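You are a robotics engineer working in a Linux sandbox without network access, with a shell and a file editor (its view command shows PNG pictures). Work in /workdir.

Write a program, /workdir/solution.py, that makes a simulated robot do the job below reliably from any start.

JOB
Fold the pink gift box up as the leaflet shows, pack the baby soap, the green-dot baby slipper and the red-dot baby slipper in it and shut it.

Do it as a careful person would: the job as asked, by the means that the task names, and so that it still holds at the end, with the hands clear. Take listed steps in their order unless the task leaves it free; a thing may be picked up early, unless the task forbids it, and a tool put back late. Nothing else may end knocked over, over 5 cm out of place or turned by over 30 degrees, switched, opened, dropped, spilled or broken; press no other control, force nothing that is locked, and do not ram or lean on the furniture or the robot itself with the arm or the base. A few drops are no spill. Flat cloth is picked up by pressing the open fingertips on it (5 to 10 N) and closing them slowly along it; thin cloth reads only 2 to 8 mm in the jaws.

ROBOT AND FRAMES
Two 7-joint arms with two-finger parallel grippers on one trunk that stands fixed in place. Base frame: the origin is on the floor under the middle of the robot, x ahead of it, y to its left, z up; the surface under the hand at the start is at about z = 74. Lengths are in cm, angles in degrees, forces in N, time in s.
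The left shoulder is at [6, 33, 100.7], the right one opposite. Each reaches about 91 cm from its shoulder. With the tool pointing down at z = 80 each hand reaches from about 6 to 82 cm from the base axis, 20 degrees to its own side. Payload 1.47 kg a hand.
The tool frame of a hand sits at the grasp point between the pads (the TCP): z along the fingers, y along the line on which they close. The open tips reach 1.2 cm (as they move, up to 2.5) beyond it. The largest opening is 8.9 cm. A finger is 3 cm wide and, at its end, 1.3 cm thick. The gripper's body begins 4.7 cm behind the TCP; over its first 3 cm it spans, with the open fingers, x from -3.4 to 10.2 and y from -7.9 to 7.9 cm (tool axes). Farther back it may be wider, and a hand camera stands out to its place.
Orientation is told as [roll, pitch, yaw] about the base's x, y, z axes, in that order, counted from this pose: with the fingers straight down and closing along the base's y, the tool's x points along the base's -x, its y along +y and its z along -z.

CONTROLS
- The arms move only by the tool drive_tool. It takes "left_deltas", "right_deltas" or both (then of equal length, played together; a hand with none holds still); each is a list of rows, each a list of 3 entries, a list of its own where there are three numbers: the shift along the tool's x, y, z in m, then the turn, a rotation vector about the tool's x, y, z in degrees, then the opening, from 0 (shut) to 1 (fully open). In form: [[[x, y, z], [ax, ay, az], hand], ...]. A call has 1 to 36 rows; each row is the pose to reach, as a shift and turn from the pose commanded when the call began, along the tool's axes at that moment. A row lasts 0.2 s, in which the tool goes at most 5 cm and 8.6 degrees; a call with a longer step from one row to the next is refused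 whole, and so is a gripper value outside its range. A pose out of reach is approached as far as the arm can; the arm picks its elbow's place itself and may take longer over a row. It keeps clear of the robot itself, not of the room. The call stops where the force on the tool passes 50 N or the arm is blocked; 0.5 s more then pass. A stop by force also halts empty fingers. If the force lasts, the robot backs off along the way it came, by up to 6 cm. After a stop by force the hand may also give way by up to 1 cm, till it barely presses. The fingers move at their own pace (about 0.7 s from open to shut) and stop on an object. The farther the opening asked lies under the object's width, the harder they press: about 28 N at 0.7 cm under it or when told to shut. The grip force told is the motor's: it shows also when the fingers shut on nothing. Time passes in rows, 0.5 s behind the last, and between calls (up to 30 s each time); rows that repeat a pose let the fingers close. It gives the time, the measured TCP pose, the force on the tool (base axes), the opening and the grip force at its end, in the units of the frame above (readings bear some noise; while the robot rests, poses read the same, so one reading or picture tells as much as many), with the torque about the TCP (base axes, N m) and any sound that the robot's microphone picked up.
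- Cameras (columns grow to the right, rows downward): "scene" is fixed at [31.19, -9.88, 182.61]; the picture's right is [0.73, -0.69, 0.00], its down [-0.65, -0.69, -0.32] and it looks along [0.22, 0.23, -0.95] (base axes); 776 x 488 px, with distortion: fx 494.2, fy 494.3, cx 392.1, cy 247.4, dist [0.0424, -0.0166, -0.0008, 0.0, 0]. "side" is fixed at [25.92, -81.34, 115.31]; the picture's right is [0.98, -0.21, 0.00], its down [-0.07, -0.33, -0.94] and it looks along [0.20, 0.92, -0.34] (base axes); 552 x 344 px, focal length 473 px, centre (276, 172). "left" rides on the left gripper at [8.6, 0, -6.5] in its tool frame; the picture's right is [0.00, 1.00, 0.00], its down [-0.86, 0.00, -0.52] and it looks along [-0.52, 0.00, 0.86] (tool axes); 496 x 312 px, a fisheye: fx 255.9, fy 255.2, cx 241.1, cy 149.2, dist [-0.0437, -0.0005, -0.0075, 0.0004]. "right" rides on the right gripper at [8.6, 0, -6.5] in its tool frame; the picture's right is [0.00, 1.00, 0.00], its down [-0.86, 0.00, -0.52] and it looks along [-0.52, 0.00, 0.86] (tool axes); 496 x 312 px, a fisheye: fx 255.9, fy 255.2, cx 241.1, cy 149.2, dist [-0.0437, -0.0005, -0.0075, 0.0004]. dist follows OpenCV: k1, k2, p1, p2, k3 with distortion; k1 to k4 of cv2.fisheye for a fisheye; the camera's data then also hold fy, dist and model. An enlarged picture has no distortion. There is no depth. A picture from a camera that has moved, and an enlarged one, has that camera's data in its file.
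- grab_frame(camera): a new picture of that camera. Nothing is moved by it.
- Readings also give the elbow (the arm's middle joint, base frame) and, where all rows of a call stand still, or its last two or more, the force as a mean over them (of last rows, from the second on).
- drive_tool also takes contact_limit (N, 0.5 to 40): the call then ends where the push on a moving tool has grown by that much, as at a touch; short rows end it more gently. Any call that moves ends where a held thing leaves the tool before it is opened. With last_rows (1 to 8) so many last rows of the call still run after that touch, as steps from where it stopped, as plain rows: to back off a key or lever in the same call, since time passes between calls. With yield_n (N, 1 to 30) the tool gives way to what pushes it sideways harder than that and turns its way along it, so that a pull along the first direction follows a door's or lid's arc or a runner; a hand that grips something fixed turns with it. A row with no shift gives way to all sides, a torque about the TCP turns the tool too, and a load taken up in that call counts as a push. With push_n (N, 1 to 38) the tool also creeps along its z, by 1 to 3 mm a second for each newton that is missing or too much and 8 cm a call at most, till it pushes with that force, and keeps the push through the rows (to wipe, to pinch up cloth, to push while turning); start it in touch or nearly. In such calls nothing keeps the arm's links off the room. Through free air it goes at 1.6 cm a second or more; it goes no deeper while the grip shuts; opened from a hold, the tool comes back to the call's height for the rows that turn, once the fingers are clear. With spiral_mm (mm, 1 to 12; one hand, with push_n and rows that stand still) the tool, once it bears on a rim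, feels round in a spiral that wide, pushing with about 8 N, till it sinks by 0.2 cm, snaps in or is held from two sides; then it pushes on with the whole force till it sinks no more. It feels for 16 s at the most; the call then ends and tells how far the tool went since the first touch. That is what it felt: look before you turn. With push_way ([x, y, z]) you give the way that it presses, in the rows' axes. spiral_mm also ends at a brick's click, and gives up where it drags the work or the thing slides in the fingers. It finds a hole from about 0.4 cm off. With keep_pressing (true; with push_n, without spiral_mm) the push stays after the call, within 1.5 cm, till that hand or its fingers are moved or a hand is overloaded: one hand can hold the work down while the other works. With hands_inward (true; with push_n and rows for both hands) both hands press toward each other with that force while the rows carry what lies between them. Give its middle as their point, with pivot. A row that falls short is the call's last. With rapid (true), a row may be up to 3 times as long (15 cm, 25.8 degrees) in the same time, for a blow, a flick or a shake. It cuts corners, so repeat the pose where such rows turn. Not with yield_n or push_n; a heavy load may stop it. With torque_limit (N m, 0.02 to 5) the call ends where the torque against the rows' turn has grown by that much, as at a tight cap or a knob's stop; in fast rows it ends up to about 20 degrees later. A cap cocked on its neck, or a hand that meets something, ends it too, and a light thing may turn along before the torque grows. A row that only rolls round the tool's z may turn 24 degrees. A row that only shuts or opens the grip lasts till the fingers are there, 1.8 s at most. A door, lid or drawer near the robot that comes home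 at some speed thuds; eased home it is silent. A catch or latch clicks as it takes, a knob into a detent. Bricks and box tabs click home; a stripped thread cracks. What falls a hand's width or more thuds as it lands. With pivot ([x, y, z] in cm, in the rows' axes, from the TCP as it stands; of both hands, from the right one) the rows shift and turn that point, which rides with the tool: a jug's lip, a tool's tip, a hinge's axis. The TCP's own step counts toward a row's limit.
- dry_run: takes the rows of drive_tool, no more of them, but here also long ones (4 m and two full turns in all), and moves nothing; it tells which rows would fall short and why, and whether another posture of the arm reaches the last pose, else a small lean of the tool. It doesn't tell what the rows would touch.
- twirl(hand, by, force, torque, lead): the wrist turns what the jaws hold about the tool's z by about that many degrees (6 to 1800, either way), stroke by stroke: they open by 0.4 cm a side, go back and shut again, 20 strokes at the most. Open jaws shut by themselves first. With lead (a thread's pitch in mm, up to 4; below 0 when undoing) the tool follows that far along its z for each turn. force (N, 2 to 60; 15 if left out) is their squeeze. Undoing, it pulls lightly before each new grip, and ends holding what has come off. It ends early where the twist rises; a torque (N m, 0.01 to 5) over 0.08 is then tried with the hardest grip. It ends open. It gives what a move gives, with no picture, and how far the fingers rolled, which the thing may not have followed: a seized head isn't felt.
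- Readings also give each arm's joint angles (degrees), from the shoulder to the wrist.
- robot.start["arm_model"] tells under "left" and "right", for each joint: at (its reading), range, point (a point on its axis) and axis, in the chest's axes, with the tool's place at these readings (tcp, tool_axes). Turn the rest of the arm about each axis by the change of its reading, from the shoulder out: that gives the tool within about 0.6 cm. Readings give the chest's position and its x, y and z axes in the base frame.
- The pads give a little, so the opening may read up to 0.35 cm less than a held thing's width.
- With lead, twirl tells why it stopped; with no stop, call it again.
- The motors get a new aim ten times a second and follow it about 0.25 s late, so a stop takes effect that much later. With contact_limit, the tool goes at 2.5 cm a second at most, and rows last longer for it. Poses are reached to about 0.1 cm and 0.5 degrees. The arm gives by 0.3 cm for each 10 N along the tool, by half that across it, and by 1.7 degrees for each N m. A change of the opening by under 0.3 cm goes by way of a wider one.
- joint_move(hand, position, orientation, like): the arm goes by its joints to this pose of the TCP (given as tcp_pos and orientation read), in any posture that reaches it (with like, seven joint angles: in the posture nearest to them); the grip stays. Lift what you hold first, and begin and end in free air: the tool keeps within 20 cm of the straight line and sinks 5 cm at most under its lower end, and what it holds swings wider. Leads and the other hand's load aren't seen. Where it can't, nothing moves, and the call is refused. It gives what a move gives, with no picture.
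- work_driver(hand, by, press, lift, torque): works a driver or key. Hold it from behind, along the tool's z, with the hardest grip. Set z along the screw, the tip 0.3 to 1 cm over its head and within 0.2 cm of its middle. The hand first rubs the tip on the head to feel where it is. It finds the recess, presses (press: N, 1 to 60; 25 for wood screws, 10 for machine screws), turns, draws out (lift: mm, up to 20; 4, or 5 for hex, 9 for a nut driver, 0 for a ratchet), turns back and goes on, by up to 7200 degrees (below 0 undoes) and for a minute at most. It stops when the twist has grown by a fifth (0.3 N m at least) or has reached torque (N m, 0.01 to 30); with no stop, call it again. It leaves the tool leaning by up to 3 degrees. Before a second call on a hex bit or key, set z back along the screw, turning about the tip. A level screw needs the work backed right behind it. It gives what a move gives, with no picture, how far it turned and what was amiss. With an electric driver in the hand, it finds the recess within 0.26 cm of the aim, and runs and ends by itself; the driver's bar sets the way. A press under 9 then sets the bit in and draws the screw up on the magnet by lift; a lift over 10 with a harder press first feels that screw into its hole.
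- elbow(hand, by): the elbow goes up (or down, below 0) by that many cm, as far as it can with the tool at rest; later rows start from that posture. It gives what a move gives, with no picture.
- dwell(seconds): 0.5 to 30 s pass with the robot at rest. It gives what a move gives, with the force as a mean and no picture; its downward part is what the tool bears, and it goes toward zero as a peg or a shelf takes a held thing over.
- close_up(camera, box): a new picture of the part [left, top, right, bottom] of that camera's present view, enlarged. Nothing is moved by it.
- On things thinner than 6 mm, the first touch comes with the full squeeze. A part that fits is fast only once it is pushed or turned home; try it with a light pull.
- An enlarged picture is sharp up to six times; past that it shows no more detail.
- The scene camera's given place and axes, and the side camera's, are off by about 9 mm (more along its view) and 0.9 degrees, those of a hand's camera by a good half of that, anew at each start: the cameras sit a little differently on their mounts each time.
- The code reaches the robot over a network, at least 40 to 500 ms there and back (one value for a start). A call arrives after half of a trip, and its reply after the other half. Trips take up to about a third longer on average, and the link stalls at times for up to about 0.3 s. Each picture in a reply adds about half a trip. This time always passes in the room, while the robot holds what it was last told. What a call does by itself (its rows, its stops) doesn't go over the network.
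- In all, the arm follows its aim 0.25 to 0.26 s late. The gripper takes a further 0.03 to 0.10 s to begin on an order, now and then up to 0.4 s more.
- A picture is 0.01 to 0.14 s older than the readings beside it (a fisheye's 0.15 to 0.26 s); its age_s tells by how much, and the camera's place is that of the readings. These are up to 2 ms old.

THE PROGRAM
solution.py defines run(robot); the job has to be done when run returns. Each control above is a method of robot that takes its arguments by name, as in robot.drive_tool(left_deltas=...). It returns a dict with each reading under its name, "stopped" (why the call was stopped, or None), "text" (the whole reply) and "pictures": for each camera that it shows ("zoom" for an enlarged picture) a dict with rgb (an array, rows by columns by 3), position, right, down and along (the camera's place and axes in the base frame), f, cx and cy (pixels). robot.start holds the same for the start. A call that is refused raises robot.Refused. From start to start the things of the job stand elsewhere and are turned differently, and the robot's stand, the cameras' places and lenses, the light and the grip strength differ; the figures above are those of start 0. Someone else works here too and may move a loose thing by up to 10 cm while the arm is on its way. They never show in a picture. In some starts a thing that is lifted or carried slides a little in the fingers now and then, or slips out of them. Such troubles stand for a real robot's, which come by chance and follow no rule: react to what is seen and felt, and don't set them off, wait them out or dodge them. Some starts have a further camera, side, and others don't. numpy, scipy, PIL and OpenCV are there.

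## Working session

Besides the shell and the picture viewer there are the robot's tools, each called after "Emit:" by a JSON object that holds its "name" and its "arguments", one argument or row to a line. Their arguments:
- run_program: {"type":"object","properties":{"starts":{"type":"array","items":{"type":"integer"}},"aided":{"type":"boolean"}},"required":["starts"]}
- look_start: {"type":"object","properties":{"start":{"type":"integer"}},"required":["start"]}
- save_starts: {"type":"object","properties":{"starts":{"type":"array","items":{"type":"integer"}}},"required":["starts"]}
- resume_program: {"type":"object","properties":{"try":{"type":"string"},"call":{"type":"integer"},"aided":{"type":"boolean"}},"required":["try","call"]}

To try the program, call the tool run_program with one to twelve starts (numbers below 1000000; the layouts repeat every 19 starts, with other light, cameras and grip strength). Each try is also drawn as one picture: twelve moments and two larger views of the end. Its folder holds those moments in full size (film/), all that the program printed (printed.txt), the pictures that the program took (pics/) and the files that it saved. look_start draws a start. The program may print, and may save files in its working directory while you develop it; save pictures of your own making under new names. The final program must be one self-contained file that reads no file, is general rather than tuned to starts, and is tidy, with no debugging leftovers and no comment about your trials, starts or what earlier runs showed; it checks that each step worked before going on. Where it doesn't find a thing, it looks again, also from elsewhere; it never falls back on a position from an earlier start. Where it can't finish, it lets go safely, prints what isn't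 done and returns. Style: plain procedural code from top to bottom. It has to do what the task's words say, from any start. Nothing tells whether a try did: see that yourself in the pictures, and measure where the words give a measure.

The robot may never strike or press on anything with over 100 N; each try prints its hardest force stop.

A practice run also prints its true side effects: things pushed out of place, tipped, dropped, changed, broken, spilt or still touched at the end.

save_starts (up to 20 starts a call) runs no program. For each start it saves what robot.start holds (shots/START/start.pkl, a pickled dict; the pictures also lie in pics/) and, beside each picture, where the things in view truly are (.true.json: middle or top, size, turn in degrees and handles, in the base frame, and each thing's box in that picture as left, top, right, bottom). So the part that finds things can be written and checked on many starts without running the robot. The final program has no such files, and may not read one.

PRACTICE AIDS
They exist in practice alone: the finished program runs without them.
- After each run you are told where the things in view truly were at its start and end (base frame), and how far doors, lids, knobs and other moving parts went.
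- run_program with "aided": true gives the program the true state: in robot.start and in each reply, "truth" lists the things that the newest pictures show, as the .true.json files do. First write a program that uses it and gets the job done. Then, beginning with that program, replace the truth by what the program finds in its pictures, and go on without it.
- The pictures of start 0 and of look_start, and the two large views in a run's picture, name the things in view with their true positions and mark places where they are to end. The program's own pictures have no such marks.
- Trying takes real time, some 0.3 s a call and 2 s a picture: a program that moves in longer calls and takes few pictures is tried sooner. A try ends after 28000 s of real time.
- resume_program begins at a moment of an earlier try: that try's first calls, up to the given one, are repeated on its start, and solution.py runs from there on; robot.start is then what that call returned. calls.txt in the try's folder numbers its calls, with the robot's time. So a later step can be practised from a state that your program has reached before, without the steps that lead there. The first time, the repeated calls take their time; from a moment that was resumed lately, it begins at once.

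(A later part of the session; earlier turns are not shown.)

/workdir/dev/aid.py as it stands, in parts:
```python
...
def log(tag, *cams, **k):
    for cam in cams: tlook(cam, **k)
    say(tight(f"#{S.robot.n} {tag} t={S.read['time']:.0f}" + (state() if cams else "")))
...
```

Emit:
{"name": "run_program", "arguments": {
  "starts": [12,3,17,10],
  "aided": true
}}

```text
start 12: the program ran to its end; ended at 262 s after 128 calls; force stops 0; side effects: none; picture: runs/069_start12/film.png
truly, at the start (base frame, cm): pink gift box middle [37.9, -3.3, 74.1], turned -63.0 degrees; baby soap middle [33.5, 28.5, 75.2], turned -159.0 degrees; pink gift box inside top [38.2, -3.1, 74.3], turned -63.0 degrees; green-dot baby slipper middle [47.7, 29.6, 75.6], turned -46.0 degrees; red-dot baby slipper middle [35.4, -33.5, 75.6], turned -86.0 degrees; pink gift box right outer wall middle [44.2, -15.6, 74.1], turned to 0.0 degrees (shut 90.0, open 0.0); pink gift box right wall top middle [45.7, -18.6, 74.1], turned to 0.0 degrees (shut 90.0, open 0.0); pink gift box right back ear middle [52.0, -10.9, 74.1], turned to 0.0 degrees (shut 90.0, open 0.0); pink gift box right inner wall middle [47.3, -21.6, 74.1], turned to 0.0 degrees (shut 90.0, open 0.0); pink gift box right front ear middle [35.8, -19.2, 74.1], turned to -0.0 degrees (shut 90.0, open 0.0); pink gift box back wall middle [46.1, 0.9, 74.1], turned to -0.0 degrees (shut 90.0, open 0.0); pink gift box left back ear middle [39.9, 12.7, 74.1], turned to 0.0 degrees (shut 90.0, open 0.0); pink gift box left lid wing middle [48.8, 15.8, 74.1], turned to 0.0 degrees (shut 90.0, open 0.0); pink gift box front wall middle [29.7, -7.4, 74.1], turned to 0.0 degrees (shut 90.0, open 0.0); pink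 gift box right lid wing middle [59.7, -5.5, 74.1], turned to 0.0 degrees (shut 90.0, open 0.0); pink gift box left inner wall middle [28.5, 15.1, 74.1], turned to 0.0 degrees (shut 90.0, open 0.0)
truly, at the end (base frame, cm): pink gift box middle [48.1, 0.0, 74.1], turned -90.0 degrees; baby soap middle [34.0, 31.4, 75.2], turned -150.0 degrees; pink gift box inside top [48.5, 0.0, 74.3], turned -90.0 degrees; green-dot baby slipper middle [47.0, 33.8, 75.6], turned -91.0 degrees; red-dot baby slipper middle [35.4, -33.5, 75.6], turned -86.0 degrees; pink gift box left lid wing middle [55.7, 11.9, 86.3], turned to 0.3 degrees (shut 90.0, open 0.0); pink gift box front wall middle [41.6, 0.0, 77.2], turned to 84.2 degrees (shut 90.0, open 0.0); pink gift box right front ear middle [41.4, -13.3, 77.0], turned to -4.6 degrees (shut 90.0, open 0.0); pink gift box left inner wall middle [48.1, 20.6, 74.2], turned to 0.2 degrees (shut 90.0, open 0.0); pink gift box left wall top middle [48.1, 17.2, 74.2], turned to -0.2 degrees (shut 90.0, open 0.0); pink gift box right lid wing middle [55.7, -12.0, 86.3], turned to 1.3 degrees (shut 90.0, open 0.0); pink gift box lid middle [55.7, 0.0, 86.1], turned to 3.6 degrees (shut 90.0, open 0.0); pink gift box left front ear middle [41.4, 13.2, 77.0], turned to -4.6 degrees (shut 90.0, open 0.0); pink gift box left back ear middle [55.2, 13.1, 77.0], turned to -10.7 degrees (shut 90.0, open 0.0); pink gift box left outer wall middle [48.1, 13.9, 74.2], turned to 0.0 degrees (shut 90.0, open 0.0); pink gift box tuck flap middle [56.5, 0.0, 94.8], turned to -0.0 degrees (shut 90.0, open 0.0)
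truly, parts that move: pink gift box right outer wall turns from 90 (shut) to 0 (open) degrees: 0 at the start, 0 to 0.2 on the way, 0.1 at the end; pink gift box right wall top turns from 90 (shut) to 0 (open) degrees: 0 at the start, -0.1 to 0 on the way, -0.1 at the end; pink gift box right back ear turns from 90 (shut) to 0 (open) degrees: 0 at the start, -26.3 to 0.1 on the way, -10.7 at the end; pink gift box right inner wall turns from 90 (shut) to 0 (open) degrees: 0 at the start, 0 to 0.2 on the way, 0.1 at the end; pink gift box right front ear turns from 90 (shut) to 0 (open) degrees: -0 at the start, -17.3 to -0 on the way, -4.6 at the end; pink gift box back wall turns from 90 (shut) to 0 (open) degrees: -0 at the start, -0 to 147.2 on the way, 82.4 at the end; pink gift box left back ear turns from 90 (shut) to 0 (open) degrees: 0 at the start, -26.3 to 0.2 on the way, -10.7 at the end; pink gift box left lid wing turns from 90 (shut) to 0 (open) degrees: 0 at the start, 0 to 0.4 on the way, 0.3 at the end
Stopped, as the left hand was stopped: stopped in row 3 (left hand): the held thing left the tool; the commanded pose is now the measured one. Not done: fold the box; pack the baby soap; pack the green-dot baby slipper; pack the red-dot baby slipper; shut the box.

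start 3: the program ran to its end; ended at 123 s after 61 calls; force stops 0; side effects: none; picture: runs/069_start3/film.png
truly, at the start (base frame, cm): pink gift box middle [51.9, -2.0, 74.1], turned 124.0 degrees; baby soap middle [72.6, 30.2, 75.2], turned 13.0 degrees; pink gift box inside top [51.6, -2.2, 74.3], turned 124.0 degrees; green-dot baby slipper middle [55.2, 37.7, 75.6], turned 163.0 degrees; red-dot baby slipper middle [52.5, -24.6, 75.6], turned 83.0 degrees; pink gift box back wall middle [44.3, -7.2, 74.1], turned to -0.0 degrees (shut 90.0, open 0.0); pink gift box lid middle [36.8, -12.3, 74.1], turned to -0.0 degrees (shut 90.0, open 0.0); pink gift box left back ear middle [51.9, -18.0, 74.1], turned to 0.0 degrees (shut 90.0, open 0.0); pink gift box left lid wing middle [43.5, -22.2, 74.1], turned to 0.0 degrees (shut 90.0, open 0.0); pink gift box left outer wall middle [59.7, -13.5, 74.1], turned to 0.0 degrees (shut 90.0, open 0.0); pink gift box tuck flap middle [29.7, -17.2, 74.1], turned to -0.0 degrees (shut 90.0, open 0.0); pink gift box right back ear middle [36.9, 3.8, 74.1], turned to 0.0 degrees (shut 90.0, open 0.0); pink gift box right lid wing middle [30.0, -2.5, 74.1], turned to 0.0 degrees (shut 90.0, open 0.0); pink gift box left wall top middle [61.7, -16.3, 74.1], turned to 0.0 degrees (shut 90.0, open 0.0); pink gift box left inner wall middle [63.5, -19.0, 74.1], turned to 0.0 degrees (shut 90.0, open 0.0); pink gift box front wall middle [59.5, 3.2, 74.1], turned to 0.0 degrees (shut 90.0, open 0.0)
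truly, at the end (base frame, cm): pink gift box middle [58.0, 8.4, 74.2], turned 161.0 degrees; baby soap middle [72.6, 30.2, 75.2], turned 13.0 degrees; pink gift box inside top [57.9, 8.1, 74.3], turned 161.0 degrees; green-dot baby slipper middle [59.1, 40.4, 75.6], turned -121.0 degrees; red-dot baby slipper middle [52.5, -24.6, 75.6], turned 83.0 degrees; pink gift box left back ear middle [67.5, -4.5, 74.2], turned to 0.2 degrees (shut 90.0, open 0.0); pink gift box left lid wing middle [63.2, -12.8, 74.2], turned to 0.0 degrees (shut 90.0, open 0.0); pink gift box left outer wall middle [71.1, 3.8, 74.2], turned to -0.0 degrees (shut 90.0, open 0.0); pink gift box left wall top middle [74.3, 2.7, 74.2], turned to 0.0 degrees (shut 90.0, open 0.0); pink gift box left inner wall middle [77.5, 1.6, 74.2], turned to 0.0 degrees (shut 90.0, open 0.0); pink gift box back wall middle [55.0, -0.3, 74.2], turned to -0.0 degrees (shut 90.0, open 0.0); pink gift box lid middle [52.0, -8.8, 74.2], turned to 0.0 degrees (shut 90.0, open 0.0); pink gift box right front ear middle [48.5, 21.4, 74.2], turned to 0.1 degrees (shut 90.0, open 0.0); pink gift box front wall middle [61.0, 17.1, 74.2], turned to 0.0 degrees (shut 90.0, open 0.0); pink gift box right outer wall middle [44.9, 13.0, 74.2], turned to 0.0 degrees (shut 90.0, open 0.0); pink gift box tuck flap middle [49.1, -17.0, 74.2], turned to 0.1 degrees (shut 90.0, open 0.0)
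truly, parts that move: pink gift box back wall turns from 90 (shut) to 0 (open) degrees: -0 at the start, -0 to -0 on the way, -0 at the end; pink gift box lid turns from 90 (shut) to 0 (open) degrees: -0 at the start, -0 to -0 on the way, 0 at the end; pink gift box left back ear turns from 90 (shut) to 0 (open) degrees: 0 at the start, 0 to 0.2 on the way, 0.2 at the end; pink gift box left lid wing turns from 90 (shut) to 0 (open) degrees: 0 at the start, 0 to 0 on the way, 0 at the end; pink gift box left outer wall turns from 90 (shut) to 0 (open) degrees: 0 at the start, 0 to 0 on the way, -0 at the end; pink gift box tuck flap turns from 90 (shut) to 0 (open) degrees: -0 at the start, -0 to 0.1 on the way, 0.1 at the end; pink gift box right back ear turns from 90 (shut) to 0 (open) degrees: 0 at the start, 0 to 0 on the way, 0 at the end; pink gift box right lid wing turns from 90 (shut) to 0 (open) degrees: 0 at the start, 0 to 0 on the way, 0 at the end
Stopped, as the right hand was stopped: row 7 (row 7: the arm is stretched; short by 2.5 cm and 0.0 degrees). Not done: fold the box; pack the baby soap; pack the green-dot baby slipper; pack the red-dot baby slipper; shut the box.

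start 17: the program ran to its end; ended at 92 s after 52 calls; force stops 0; side effects: none; picture: runs/069_start17/film.png
truly, at the start (base frame, cm): pink gift box middle [32.0, 5.4, 74.1], turned -106.0 degrees; baby soap middle [46.8, 47.9, 75.2], turned 76.0 degrees; pink gift box inside top [32.3, 5.3, 74.3], turned -106.0 degrees; green-dot baby slipper middle [51.1, 33.3, 75.6], turned -53.0 degrees; red-dot baby slipper middle [40.9, -23.2, 75.6], turned 56.0 degrees; pink gift box lid middle [49.5, 0.4, 74.1], turned to -0.0 degrees (shut 90.0, open 0.0); pink gift box tuck flap middle [57.9, -2.0, 74.1], turned to -0.0 degrees (shut 90.0, open 0.0); pink gift box back wall middle [40.8, 2.8, 74.1], turned to -0.0 degrees (shut 90.0, open 0.0); pink gift box right lid wing middle [46.3, -11.2, 74.1], turned to 0.0 degrees (shut 90.0, open 0.0); pink gift box left lid wing middle [52.9, 11.8, 74.1], turned to 0.0 degrees (shut 90.0, open 0.0); pink gift box left inner wall middle [37.6, 25.2, 74.1], turned to 0.0 degrees (shut 90.0, open 0.0); pink gift box left wall top middle [36.7, 22.0, 74.1], turned to 0.0 degrees (shut 90.0, open 0.0); pink gift box left outer wall middle [35.8, 18.7, 74.1], turned to 0.0 degrees (shut 90.0, open 0.0); pink gift box right back ear middle [37.1, -9.8, 74.1], turned to 0.0 degrees (shut 90.0, open 0.0); pink gift box left back ear middle [44.3, 15.6, 74.1], turned to 0.0 degrees (shut 90.0, open 0.0); pink gift box left front ear middle [26.9, 20.6, 74.1], turned to -0.0 degrees (shut 90.0, open 0.0)
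truly, at the end (base frame, cm): pink gift box middle [32.0, 5.4, 74.1], turned -106.0 degrees; baby soap middle [46.8, 47.9, 75.2], turned 76.0 degrees; pink gift box inside top [32.3, 5.3, 74.3], turned -106.0 degrees; green-dot baby slipper middle [36.1, 42.1, 75.6], turned -60.0 degrees; red-dot baby slipper middle [69.0, -20.5, 75.6], turned -89.0 degrees; pink gift box tuck flap middle [57.9, -2.0, 74.1], turned to -0.0 degrees (shut 90.0, open 0.0); pink gift box left inner wall middle [37.6, 25.2, 74.1], turned to 0.0 degrees (shut 90.0, open 0.0); pink gift box right lid wing middle [46.3, -11.2, 74.1], turned to 0.0 degrees (shut 90.0, open 0.0); pink gift box left wall top middle [36.7, 22.0, 74.1], turned to 0.0 degrees (shut 90.0, open 0.0); pink gift box lid middle [49.5, 0.4, 74.1], turned to -0.0 degrees (shut 90.0, open 0.0); pink gift box left outer wall middle [35.8, 18.7, 74.1], turned to 0.0 degrees (shut 90.0, open 0.0); pink gift box left front ear middle [26.9, 20.6, 74.1], turned to -0.0 degrees (shut 90.0, open 0.0); pink gift box left back ear middle [44.3, 15.6, 74.1], turned to 0.0 degrees (shut 90.0, open 0.0); pink gift box right back ear middle [37.1, -9.8, 74.1], turned to 0.0 degrees (shut 90.0, open 0.0); pink gift box left lid wing middle [52.9, 11.8, 74.1], turned to 0.0 degrees (shut 90.0, open 0.0); pink gift box back wall middle [40.8, 2.8, 74.1], turned to -0.0 degrees (shut 90.0, open 0.0)
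truly, parts that move: pink gift box lid turns from 90 (shut) to 0 (open) degrees: -0 at the start, -0 to -0 on the way, -0 at the end; pink gift box tuck flap turns from 90 (shut) to 0 (open) degrees: -0 at the start, -0 to -0 on the way, -0 at the end; pink gift box back wall turns from 90 (shut) to 0 (open) degrees: -0 at the start, -0 to -0 on the way, -0 at the end; pink gift box right lid wing turns from 90 (shut) to 0 (open) degrees: 0 at the start, 0 to 0 on the way, 0 at the end; pink gift box left lid wing turns from 90 (shut) to 0 (open) degrees: 0 at the start, 0 to 0 on the way, 0 at the end; pink gift box left inner wall turns from 90 (shut) to 0 (open) degrees: 0 at the start, 0 to 0 on the way, 0 at the end; pink gift box left wall top turns from 90 (shut) to 0 (open) degrees: 0 at the start, 0 to 0 on the way, 0 at the end; pink gift box left outer wall turns from 90 (shut) to 0 (open) degrees: 0 at the start, 0 to 0 on the way, 0 at the end
Stopped, as the right hand was stopped: row 8 (row 8: the arm is stretched; short by 2.8 cm and 0.0 degrees). Not done: fold the box; pack the baby soap; pack the green-dot baby slipper; pack the red-dot baby slipper; shut the box.

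start 10: the program ran to its end; ended at 985 s after 397 calls; force stops 0; side effects: none; picture: runs/069_start10/film.png
truly, at the start (base frame, cm): pink gift box middle [45.3, 6.1, 74.1], turned -95.0 degrees; baby soap middle [54.7, 40.9, 75.2], turned -145.0 degrees; pink gift box inside top [45.7, 6.1, 74.3], turned -95.0 degrees; green-dot baby slipper middle [39.3, 36.2, 75.6], turned -107.0 degrees; red-dot baby slipper middle [48.8, -22.9, 75.6], turned -85.0 degrees; pink gift box left inner wall middle [47.1, 26.7, 74.1], turned to 0.0 degrees (shut 90.0, open 0.0); pink gift box right outer wall middle [44.1, -7.7, 74.1], turned to 0.0 degrees (shut 90.0, open 0.0); pink gift box right wall top middle [43.7, -11.1, 74.1], turned to 0.0 degrees (shut 90.0, open 0.0); pink gift box left wall top middle [46.8, 23.3, 74.1], turned to 0.0 degrees (shut 90.0, open 0.0); pink gift box right inner wall middle [43.5, -14.4, 74.1], turned to 0.0 degrees (shut 90.0, open 0.0); pink gift box right back ear middle [53.1, -7.9, 74.1], turned to 0.0 degrees (shut 90.0, open 0.0); pink gift box left front ear middle [37.4, 20.1, 74.1], turned to -0.0 degrees (shut 90.0, open 0.0); pink gift box left outer wall middle [46.5, 20.0, 74.1], turned to 0.0 degrees (shut 90.0, open 0.0); pink gift box right front ear middle [35.1, -6.2, 74.1], turned to -0.0 degrees (shut 90.0, open 0.0); pink gift box back wall middle [54.5, 5.3, 74.1], turned to -0.0 degrees (shut 90.0, open 0.0); pink gift box right lid wing middle [62.5, -7.4, 74.1], turned to 0.0 degrees (shut 90.0, open 0.0)
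truly, at the end (base frame, cm): pink gift box middle [48.6, 10.6, 74.1], turned -87.0 degrees; baby soap middle [48.4, 10.6, 75.5], turned 3.0 degrees; pink gift box inside top [49.0, 10.7, 74.3], turned -87.0 degrees; green-dot baby slipper middle [48.6, 16.3, 75.9], turned 91.0 degrees; red-dot baby slipper middle [49.1, 5.1, 75.9], turned 92.0 degrees; pink gift box tuck flap middle [52.2, 10.8, 93.4], turned to 63.7 degrees (shut 90.0, open 0.0); pink gift box left lid wing middle [51.9, 20.6, 86.4], turned to 86.5 degrees (shut 90.0, open 0.0); pink gift box lid middle [54.6, 10.9, 86.2], turned to -1.4 degrees (shut 90.0, open 0.0); pink gift box right lid wing middle [52.8, 0.7, 86.4], turned to 79.8 degrees (shut 90.0, open 0.0); pink gift box left wall top middle [48.1, 21.1, 80.3], turned to 87.2 degrees (shut 90.0, open 0.0); pink gift box left outer wall middle [48.1, 21.5, 77.2], turned to 89.6 degrees (shut 90.0, open 0.0); pink gift box left front ear middle [44.7, 21.0, 77.1], turned to 89.5 degrees (shut 90.0, open 0.0); pink gift box left inner wall middle [48.1, 20.8, 77.3], turned to 92.1 degrees (shut 90.0, open 0.0); pink gift box left back ear middle [51.4, 21.3, 77.0], turned to 89.6 degrees (shut 90.0, open 0.0); pink gift box right wall top middle [49.0, 0.1, 80.3], turned to 80.7 degrees (shut 90.0, open 0.0); pink gift box back wall middle [54.6, 10.9, 77.2], turned to 91.2 degrees (shut 90.0, open 0.0)
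truly, parts that move: pink gift box left inner wall turns from 90 (shut) to 0 (open) degrees: 0 at the start, -1.5 to 109.4 on the way, 92.1 at the end; pink gift box right outer wall turns from 90 (shut) to 0 (open) degrees: 0 at the start, 0 to 90.4 on the way, 89.6 at the end; pink gift box right wall top turns from 90 (shut) to 0 (open) degrees: 0 at the start, -0.1 to 81.2 on the way, 80.7 at the end; pink gift box left wall top turns from 90 (shut) to 0 (open) degrees: 0 at the start, -1.5 to 91.8 on the way, 87.2 at the end; pink gift box right inner wall turns from 90 (shut) to 0 (open) degrees: 0 at the start, 0 to 110.5 on the way, 98.5 at the end; pink gift box right back ear turns from 90 (shut) to 0 (open) degrees: 0 at the start, -27.8 to 139.5 on the way, 89.6 at the end; pink gift box left front ear turns from 90 (shut) to 0 (open) degrees: -0 at the start, -16.7 to 144.2 on the way, 89.5 at the end; pink gift box left outer wall turns from 90 (shut) to 0 (open) degrees: 0 at the start, -1.4 to 90.4 on the way, 89.6 at the end
Stopped, as the right hand was stopped: row 12 (row 12: the arm is stretched; short by 0.9 cm and 0.0 degrees). Not done: shut the box.
```

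```bash
cd /workdir/dev; cat > lg.sh <<'E'
#!/bin/bash
# lg.sh RUN_START [from to]  : summary or detail
f=$(ls -d /workdir/runs/$1* | tail -1)/log.txt
if [ -z "$2" ]; then grep -v "^ \. \|search_item\|camera_bearing\|bears_on_card = True\|^> #[0-9]* \(hold_\|leave_\|crease \)" $f | cut -c1-${W:-150}
else awk -v a=$2 -v b=$3 '{ if (match($0,/#[0-9]+/)) { n=substr($0,RSTART+1,RLENGTH-1)+0 } if (n>=a && n<=b) print }' $f | cut -c1-${W:-170}; fi
E
chmod +x lg.sh; ./lg.sh 069_start10; ./lg.sh 069_start10 385 400
```

```text
> #0 survey
 #20 fit pink = (45.31 6.23 -95.38) 0.97
 #20 fit soap = (54.74 41.45 -53.19) 0.67
 #20 fit cream = (39.48 36.22 -105.87) 0.96
 #20 fit cream = (48.59 -22.78 -86.03) 0.98
 #20 plan_station = (48.00 9.50 -90)
> #20 lay_out (48.00 9.50 -90)
 #20 plan_outset = (42.00 7.00 -90)
> #20 park baby 
 #20 plan_parking baby left = (55.00 42.00 60)
> #20 pick left baby  4.50
 #23 fit soap = (54.60 40.91 124.85) 0.86
 #27 fit soap = (54.60 40.90 124.08) 0.95
> #34 park green
 #34 plan_parking green left = (38.00 43.00 120)
> #34 pick left green 4.50
 #37 fit cream = (39.43 36.25 -105.55) 0.88
 #41 fit cream = (39.41 36.27 -106.01) 0.98
> #48 survey
 #56 fit pink = (45.37 6.26 -95.36) 1.00
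 #56 fit soap = (55.53 42.51 59.69) 0.78
 #56 fit cream = (38.10 42.77 -60.86) 0.97
 #56 fit cream = (48.81 -22.80 -85.24) 0.99
 #56 plan_outset = (42.00 9.50 -90)
> #56 slide_blank
 #63 fit pink = (45.38 5.87 -95.03) 0.80
 #63 blank_is_there = True
> #70 survey
 #78 fit pink = (43.47 8.95 -92.17) 1.00
 #78 fit soap = (55.47 42.43 58.28) 0.80
 #78 fit cream = (38.12 42.77 -61.19) 0.96
 #78 fit cream = (48.76 -22.76 -85.39) 1.00
 #78 plan_outset = (42.00 9.50 -90)
 #87 fit pink = (43.51 8.53 -92.12) 0.79
 #87 blank_is_there = True
 #87 hold_blank = True
> #87 lift_walls (48.00 9.50 -90)
> #88 prise_front 6
> #103 prise_front 8
#119 lift_walls t=272 box[-0.1 0. 0.2] 0/1 back=40 front=89
> #119 crease_walls
 #127 bears_on_card right = True
 #132 bears_on_card right = True
#137 crease_walls t=333 box[-0.2 0.5 0.1] 1/0 back=86 front=84 Lbear=-12 Lfear=-4 lid=9 Rbear=-12 Rfear=-4
> #144 fold_ears -1
 #147 bears_on_card left = True
 #151 bears_on_card left = True
#156 fold_ears t=392 box[-0.2 -0.1 0.2] 0/0 back=77 front=90 Lbear=83 Lfear=84 Rbear=-12 Rfear=-4
> #163 fold_ears 1
 #166 bears_on_card right = False
 #170 bears_on_card right = True
 #174 bears_on_card right = True
#179 fold_ears t=469 box[-0.2 0. 0.1] 0/0 back=76 front=90 Lbear=83 Lfear=83 Rbear=82 Rfear=82
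> #179 raise_side 1
 #186 bears_on_card right = True
#191 raise_side t=500 box[-0.2 0. 0.1] 0/0 back=76 front=90 Lbear=83 Lfear=83 Rbear=90 Rfear=86 Router=90
> #198 raise_side -1
 #204 bears_on_card left = True
#209 raise_side t=545 box[-0.3 0.1 0.2] 0/0 back=76 front=90 Lbear=89 Lfear=86 Louter=87 Ltop=12 Rbear=82 Rfear=86 Router=47
> #216 roll_side 1
  !! #225 heard click, click
#237 roll_side t=607 box[-0.2 -0.2 0.2] 0/0 back=89 front=84 Lbear=85 Lfear=83 Louter=45 Ltop=12 Rbear=90 Rfear=90 Rinner=98 Router=90 Rtop=81
> #244 roll_side -1
  !! #250 heard click, click
#261 roll_side t=663 box[-0.3 -0.3 0.2] 0/0 back=89 front=85 Lbear=90 Lfear=90 Linner=93 Louter=90 Ltop=88 Rbear=90 Rfear=90 Rinner=98 Router=90 Rtop=
> #265 pack baby 
> #267 pick left baby  9
 #270 fit soap = (55.21 42.00 59.32) 0.74
 #274 fit soap = (55.28 41.96 59.57) 0.67
> #280 put_in -1 baby 
 #284 fit soap = (46.87 9.61 -89.77 7.60) 0.83
 #284 fit soap = (46.87 9.61 90.23 7.60) 0.83
 #284 fit pink = (47.87 9.79 -90.20) 0.70
> #287 look_into_box -1
 #290 fit pink = (47.88 9.95 -90.21) 0.69
 #290 colour_share soap = 0.58
 #290 lies_in_box baby = True
#294 pack t=735 box[0.2 -0.2 0.1] 0/0 back=89 front=85 Lbear=90 Lfear=90 Linner=92 Louter=90 Ltop=88 Rbear=90 Rfear=90 Rinner=98 Router=90 Rtop=81
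> #294 pack green
> #295 pick left green 9
 #298 fit cream = (38.06 42.94 -59.35) 0.88
 #302 fit cream = (38.07 42.96 -60.08) 0.95
> #307 put_in -1 green
 #311 fit cream = (46.25 15.84 -89.41 8.05) 0.79
 #311 fit cream = (46.34 15.80 90.21 7.67) 0.95
 #311 fit pink = (47.89 9.82 -90.67) 0.76
> #314 look_into_box -1
 #317 fit pink = (48.07 10.08 -91.11) 0.70
 #317 colour_share cream = 0.81
 #317 lies_in_box green = True
#321 pack t=796 box[0.2 -0.2 0.1] 0/0 back=89 front=85 Lbear=90 Lfear=90 Linner=92 Louter=90 Ltop=88 Rbear=90 Rfear=90 Rinner=98 Router=90 Rtop=81
> #321 pack red-d
> #323 pick right red-d 9
 #326 fit cream = (49.07 -22.90 -86.71) 0.91
 #330 fit cream = (49.18 -22.96 -86.32) 1.00
> #336 put_in 1 red-d
 #340 fit cream = (45.56 4.10 -90.79 8.15) 0.70
 #340 fit cream = (45.63 4.14 89.62 7.77) 0.98
 #340 fit pink = (47.87 9.90 -91.27) 0.73
> #343 look_into_box 1
 #346 fit pink = (48.24 9.69 -88.95) 0.70
 #346 colour_share cream = 0.73
 #346 lies_in_box red-d = True
#350 pack t=858 box[-0.1 0.1 0.1] -0/0 back=89 front=85 Lbear=90 Lfear=90 Linner=92 Louter=90 Ltop=88 Rbear=90 Rfear=90 Rinner=98 Router=90 Rtop=81
> #353 fold_tuck
 #356 bears_on_card right = True
#361 fold_tuck t=890 box[-0. -0.1 0.2] -0/0 back=89 front=85 Lbear=90 Lfear=90 Linner=92 Louter=90 Ltop=88 Rbear=90 Rfear=90 Rinner=98 Router=90 Rtop=
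> #361 fold_wing 1 141
 #364 bears_on_card right = True
#369 fold_wing t=912 box[-0.2 -0. 0.1] -0/0 back=89 front=85 Lbear=90 Lfear=90 Linner=92 Louter=90 Ltop=88 Rbear=90 Rfear=90 Rinner=98 Rwing=80 Router
> #376 fold_wing -1 152
 #379 bears_on_card left = True
#384 fold_wing t=949 box[-0.1 0.1 0.1] -0/0 back=91 front=90 Lbear=90 Lfear=90 Linner=92 Lwing=87 Louter=90 Ltop=87 Rbear=90 Rfear=90 Rinner=98 Rwing=
> #388 look_into_box 1
 #391 fit pink = (48.54 10.58 -87.46) 0.71
> #394 lower_lid
  !! #395 right hand out of reach, approached as far as the arm can row 12 (row 12: the arm is stretched; short by 0.9 cm and 0.0 degrees)
PRINT Stopped, as the right hand was stopped: row 12 (row 12: the arm is stretched; short by 0.9 cm and 0.0 degrees). Not done: shut the box.
 . #385 drive t=952 R[7.59 -6.22 15.39] F[-0.2 -0.8 0.2] w4.96 j[23 5 18 122 8 47 125]
 . #386 drive t=954 R[22.82 -1.9 17.13] F[-0. -0.2 0.2] w4.96 j[13 -4 8 128 12 53 103]
 . #387 joint t=956 R[22.07 -1.96 17.17] F[-0.1 -0.4 -0.2] w4.96 j[14 -4 6 129 19 51 68]
 . #388 drive t=958 R[21.98 -1.99 16.98] F[0.1 0.1 0.2] w0.0 j[14 -4 7 129 19 51 68]
> #388 look_into_box 1
 . #389 drive t=966 R[-0. -5.07 18.09] F[-0.5 0.2 -0.1] w8.86 j[ 25 18 30 104 -18 57 -119]
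 #391 fit pink = (48.54 10.58 -87.46) 0.71
 . #392 drive t=970 R[24.06 -0.9 17.86] F[0.1 0.1 -0.2] w8.86 j[ 6 -3 20 129 -3 47 -154]
 . #393 joint t=976 R[22.33 -2.07 18.2 ] F[-0.4 0.3 -0.9] w8.86 j[ 1 -2 20 127 19 52 67]
 . #394 drive t=978 R[22.02 -2.01 17.02] F[-0.1 -0.1 0.2] w0.01 j[ 1 -2 20 127 19 52 67]
> #394 lower_lid
 . #395 drive t=981 R[3.01 4.64 24.77] F[0.9 -0.3 0.2] w4.03 j[34 59 21 19 -10 112 131]
  !! #395 right hand out of reach, approached as far as the arm can row 12 (row 12: the arm is stretched; short by 0.9 cm and 0.0 degrees)
PRINT Stopped, as the right hand was stopped: row 12 (row 12: the arm is stretched; short by 0.9 cm and 0.0 degrees). Not done: shut the box.
 . #396 drive t=983 L[-21.2 -1.72 16.94] F[0. 0.1 -0. ] w1.01 j[-10 -10 3 134 18 59 45]
 . #397 drive t=985 R[3.01 4.67 24.9 ] F[-0.1 -0.2 0. ] w5.02 j[34 58 21 20 -10 112 131]
```

View /workdir/runs/069_start10/film.png

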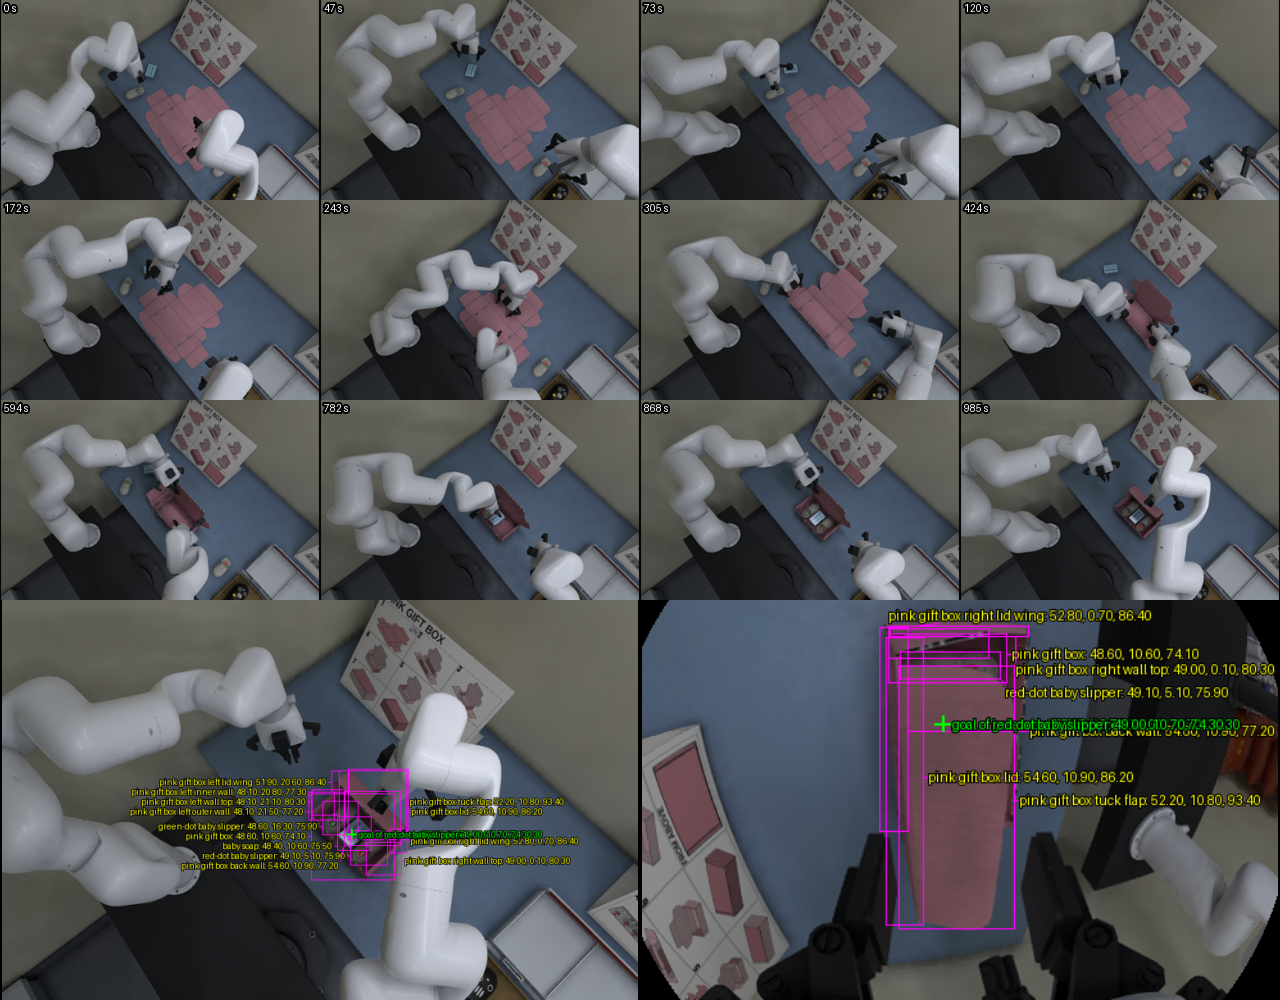

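```bash
cd /workdir/dev; for d in ../runs/069*; do echo $d $(stat -c %y $d/solution.py $d/film.png $d/log.txt $d/calls.txt| cut -c12-19) $(ls $d/pics | wc -l); done; ./lg.sh 069_start12; ./lg.sh 069_start12 115 130;  ./lg.sh 069_start3 34 70; ./lg.sh 069_start17 40 70
```

```text
../runs/069_start10 16:52:39 00:00:00 17:31:15 00:00:00 96
../runs/069_start12 16:52:38 00:00:00 17:02:49 00:00:00 46
../runs/069_start17 16:52:39 00:00:00 16:55:42 00:00:00 28
../runs/069_start3 16:52:39 00:00:00 16:57:11 00:00:00 32
> #0 survey
 #20 fit pink = (37.88 -3.16 -62.69) 0.99
 #20 fit soap = (33.33 28.69 110.06) 0.80
 #20 fit cream = (47.56 29.56 -45.74) 0.94
 #20 fit cream = (35.57 -33.39 -85.86) 0.93
 #20 plan_station = (48.00 0.00 -90)
> #20 lay_out (48.00 0.00 -90)
 #20 plan_outset = (36.00 -1.00 -90)
> #20 park baby 
 #20 plan_parking baby left = (34.00 31.50 120)
> #20 pick left baby  4.50
 #23 fit soap = (33.35 28.63 111.48) 0.74
 #27 fit soap = (33.44 28.64 111.12) 0.97
> #34 park green
 #34 plan_parking green left = (47.50 34.00 90)
> #34 pick left green 4.50
 #37 fit cream = (47.72 30.02 -43.47) 0.76
 #41 fit cream = (47.84 30.04 -45.01) 0.89
> #48 survey
 #56 fit pink = (37.91 -3.14 -62.67) 1.00
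 #56 fit soap = (33.79 31.67 121.76) 0.85
 #56 fit cream = (46.82 33.77 -89.68) 0.99
 #56 fit cream = (35.56 -33.44 -87.29) 0.91
 #56 plan_outset = (36.00 0.00 -90)
> #56 slide_blank
 #63 fit pink = (37.79 -2.97 -63.01) 0.85
 #63 blank_is_there = True
> #69 survey
 #77 fit pink = (37.15 -1.04 -84.32) 1.00
 #77 fit soap = (33.65 31.84 119.83) 0.80
 #77 fit cream = (46.84 33.80 -89.07) 1.00
 #77 fit cream = (35.55 -33.43 -86.77) 0.89
 #77 plan_outset = (36.00 0.00 -90)
 #87 fit pink = (37.28 -1.18 -84.36) 0.83
 #87 blank_is_there = True
 #87 hold_blank = True
> #87 lift_walls (48.00 0.00 -90)
> #88 prise_front 6
#104 lift_walls t=196 box[0.1 -0. 0.2] 0/0 back=40 front=89
> #104 crease_walls
 #112 bears_on_card right = True
 #117 bears_on_card right = True
#122 crease_walls t=250 box[0. 0.6 0.2] 1/0 back=85 front=84 Lbear=-11 Lfear=-5 lid=12 Rbear=-11 Rfear=-5
  !! #126 stopped stopped in row 3 (left hand): the held thing left the tool; the commanded pose is now the measured one
PRINT Stopped, as the left hand was stopped: stopped in row 3 (left hand): the held thing left the tool; the commanded pose is now the measured one. N
 . #115 drive t=230 R[9.49 10.9 10.94] F[0.7 1.4 -0.7] w0.0 j[ 6 39 -4 90 54 80 -21]
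 . #116 drive t=234 R[3.2 1.82 4.38] F[6.5 4.8 11.9] w0.0 j[34 28 -8 107 27 54 10]
 . #117 dwell t=241 L[-20.61 0.04 0.58] F[-0.9 -1.9 15.8] w8.99 j[ 6 16 7 137 30 26 75] R[2.96 1.44 3.93] F[4.5 3.6 7.1] w0.0 j[34 28 -7 108 27 53 10]
 #117 bears_on_card right = True
 . #118 drive t=245 R[17.29 13.02 10.52] F[0.4 0.4 0.4] w0.0 j[-1 45 -5 80 52 90 -24]
 . #119 drive t=247 R[17.8 -4.45 20.59] F[-0.2 -0.3 0.3] w0.0 j[ 0 5 -7 123 48 88 -26]
 . #120 joint t=250 R[22.06 -2.06 17. ] F[0.3 -0. 0.6] w0.0 j[ 5 -10 2 134 19 55 57]
 . #121 drive t=250 R[22.04 -2.05 17. ] F[-0.3 0.1 0.2] w0.0 j[ 5 -10 2 134 19 55 57]
#122 crease_walls t=250 box[0. 0.6 0.2] 1/0 back=85 front=84 Lbear=-11 Lfear=-5 lid=12 Rbear=-11 Rfear=-5
> #122 hold_front 1
 . #123 drive t=254 R[5.63 -6.37 3.3 ] F[-0. -0.3 -0.2] w5.05 j[14 11 21 138 10 26 115]
 . #124 drive t=256 R[5.54 -6.14 3.43] F[0.2 1.8 2.1] w0.3 j[14 11 21 138 10 26 115]
 . #125 drive t=257 R[5.53 -6.13 3.43] F[0.5 0.1 4.2] w0.34 j[14 11 20 138 10 26 115]
 . #126 drive t=258 L[-20.58 -0.27 1.75] F[-0.3 0.4 0.3] w8.88 j[ 6 14 6 138 29 28 76]
  !! #126 stopped stopped in row 3 (left hand): the held thing left the tool; the commanded pose is now the measured one
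PRINT Stopped, as the left hand was stopped: stopped in row 3 (left hand): the held thing left the tool; the commanded pose is now the measured one. Not done: fold the bo
 . #127 drive t=260 L[-20.6 -0.31 13.79] F[-0.1 -1.2 0.1] w8.88 j[ 6 -2 4 135 21 47 86]
 . #128 drive t=262 R[5.58 -6.15 12.77] F[-0.2 -0.8 -0.8] w1.28 j[13 -2 20 134 13 43 115]
 . #34 drive t=60 L[31.03 -29.97 9.85] F[-0.3 -0.2 0.1] w5.81 j[ 2 24 -10 103 -1 60 -36]
> #34 survey
 . #35 drive t=63 L[30.88 -30.38 28.56] F[-0.4 -0.3 0.1] w8.89 j[ 2 18 -10 81 -2 87 -37]
 . #36 drive t=64 R[-11.2 14.14 31.36] F[-0.2 -0.1 -0.1] w8.88 j[ 13 10 -1 88 12 105 -152]
 . #37 joint t=68 R[-18.1 13.59 37.34] F[-0.2 1.3 -0.8] w8.88 j[ 8 -24 0 124 6 56 -14]
 . #38 joint t=70 L[22.35 -14.17 37.39] F[-0.1 0.4 0.1] w8.89 j[ 9 -24 -1 123 5 56 -14]
 #42 fit pink = (51.76 -1.93 124.53) 0.99
 #42 search_item baby = (72.00 30.00 -70) 0.61
 #42 fit soap = (72.88 30.40 -77.41) 0.86
 #42 search_item green = (59.00 40.00 -120) 0.69
 #42 fit cream = (58.96 40.18 -120.74) 0.99
 #42 search_item red-d = (52.50 -24.50 80) 0.61
 #42 fit cream = (52.51 -24.37 80.69) 0.86
 #42 plan_outset = (44.00 9.50 -90)
> #42 slide_blank
 . #43 joint t=88 L[5.88 -8.49 21.62] F[0.1 0.1 0.7] w8.89 j[24 20 0 91 7 73 60]
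 . #44 joint t=91 R[-11.36 18.53 21.69] F[1.1 -0.2 0.3] w8.88 j[12 -18 0 136 9 60 100]
 . #45 drive t=93 L[5.68 -8.19 8.6 ] F[0.1 0.4 1.6] w0.01 j[24 26 1 101 8 57 58] R[-11. 18.44 8.44] F[0.3 -0.6 0.3] w0.0 j[13 -6 1 146 12 39 96]
 #49 fit pink = (51.65 -2.05 124.44) 0.87
 #49 blank_is_there = True
 . #50 drive t=97 L[5.78 -8.4 0.79] F[-1. 0.7 0.5] w0.01 j[24 34 1 103 9 47 56]
 . #51 drive t=98 L[5.81 -8.54 0.44] F[1.1 0.8 4.3] w0.01 j[24 34 1 103 9 46 56]
 . #52 drive t=100 L[5.81 -8.54 0.43] F[-0.6 0.3 5.6] w0.01 j[24 34 1 104 9 46 56]
 . #53 drive t=101 R[-11.15 18.34 0.49] F[0.6 0.5 0.6] w0.0 j[13 7 2 148 18 24 90]
 . #54 drive t=103 R[-11.18 18.26 0.42] F[-0.5 1.8 6.7] w0.0 j[13 7 2 148 18 23 90]
 . #55 drive t=108 L[10.46 -19.23 0.43] F[-3.8 3. 8.7] w0.01 j[15 38 -2 97 12 49 53] R[-10.76 4.34 0.42] F[2.4 2.1 5.6] w0.0 j[17 26 3 118 11 34 92]
 . #56 drive t=114 L[17.22 -12.64 0.41] F[-1.4 -3.8 9.4] w0.01 j[24 21 -9 128 21 30 89] R[-14.42 -9.78 0.16] F[0.6 1.9 4.2] w0.0 j[14 58 8 63 0 64 58]
 . #57 drive t=115 L[17.36 -12.05 10.04] F[-0.1 -0.8 -0.4] w0.01 j[26 8 -12 126 13 45 96] R[-14.34 -10.05 10.01] F[0.7 0.1 0.8] w0.0 j[15 52 8 56 0 76 58]
> #57 survey
 . #58 drive t=118 L[17.74 -12.33 28.76] F[-1.1 1.1 -0.3] w8.9 j[25 -2 -12 108 7 72 102]
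 . #59 drive t=121 R[-14.74 -9.87 22.96] F[0.3 1.1 -0.8] w8.89 j[17 61 8 20 0 103 60]
  !! #59 right hand out of reach, approached as far as the arm can row 7 (row 7: the arm is stretched; short by 2.5 cm and 0.0 degrees)
PRINT Stopped, as the right hand was stopped: row 7 (row 7: the arm is stretched; short by 2.5 cm and 0.0 degrees). Not done: fold the box; pack the baby soap; pack the g
 . #60 drive t=122 L[17.76 -12.34 28.79] F[0.2 -0.2 0.1] w8.9 j[25 -2 -12 108 7 72 102]
 . #61 drive t=123 R[-14.73 -9.83 22.93] F[0.1 0. -0.2] w8.89 j[17 61 8 20 0 103 60]
 #41 fit cream = (40.52 -22.91 54.26) 0.98
 . #42 drive t=67 R[24.83 15.77 5.16] F[-0.1 0.6 0.4] w7.39 j[ 16 -6 2 156 -14 27 -114]
 . #43 drive t=69 R[24.74 15.8 1.53] F[0. 0.3 -0.6] w7.39 j[ 15 1 2 156 -20 19 -109]
 . #44 drive t=72 R[24.78 15.89 1.01] F[0. -0.1 0. ] w4.75 j[ 15 1 2 156 -20 19 -109]
 . #45 drive t=73 R[24.87 15.89 5.53] F[-0.2 0.8 -0.2] w4.75 j[ 16 -8 2 155 -13 29 -114]
 #45 camera_bearing right = 0
 . #46 drive t=78 R[14.56 43.27 5.63] F[0.9 0.2 -0.8] w4.75 j[17 53 -11 61 10 74 6]
 . #47 drive t=81 R[14.51 43.27 1.05] F[0.3 -0. 0. ] w4.75 j[16 56 -10 63 10 69 6]
 . #48 drive t=83 R[14.6 43.09 9.92] F[0.6 0.2 -0.5] w5.77 j[16 50 -10 59 9 79 7]
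> #48 survey
 . #49 drive t=86 L[-36.35 -6.2 28.88] F[1. -0.5 -0.6] w8.85 j[-10 -26 -6 128 -1 85 14]
 . #50 drive t=89 R[14.53 43.13 23.05] F[0. 0.2 -0.9] w8.88 j[12 58 -8 25 8 105 9]
  !! #50 right hand out of reach, approached as far as the arm can row 8 (row 8: the arm is stretched; short by 2.8 cm and 0.0 degrees)
PRINT Stopped, as the right hand was stopped: row 8 (row 8: the arm is stretched; short by 2.8 cm and 0.0 degrees). Not done: fold the box; pack the baby soap; pack the g
 . #51 drive t=90 L[-36.35 -6.16 28.87] F[0.1 0.2 0.2] w8.85 j[-10 -25 -6 128 -1 85 14]
 . #52 drive t=92 R[14.53 43.11 23.1 ] F[-0.1 0.1 0.2] w8.88 j[12 59 -7 23 8 106 10]
```

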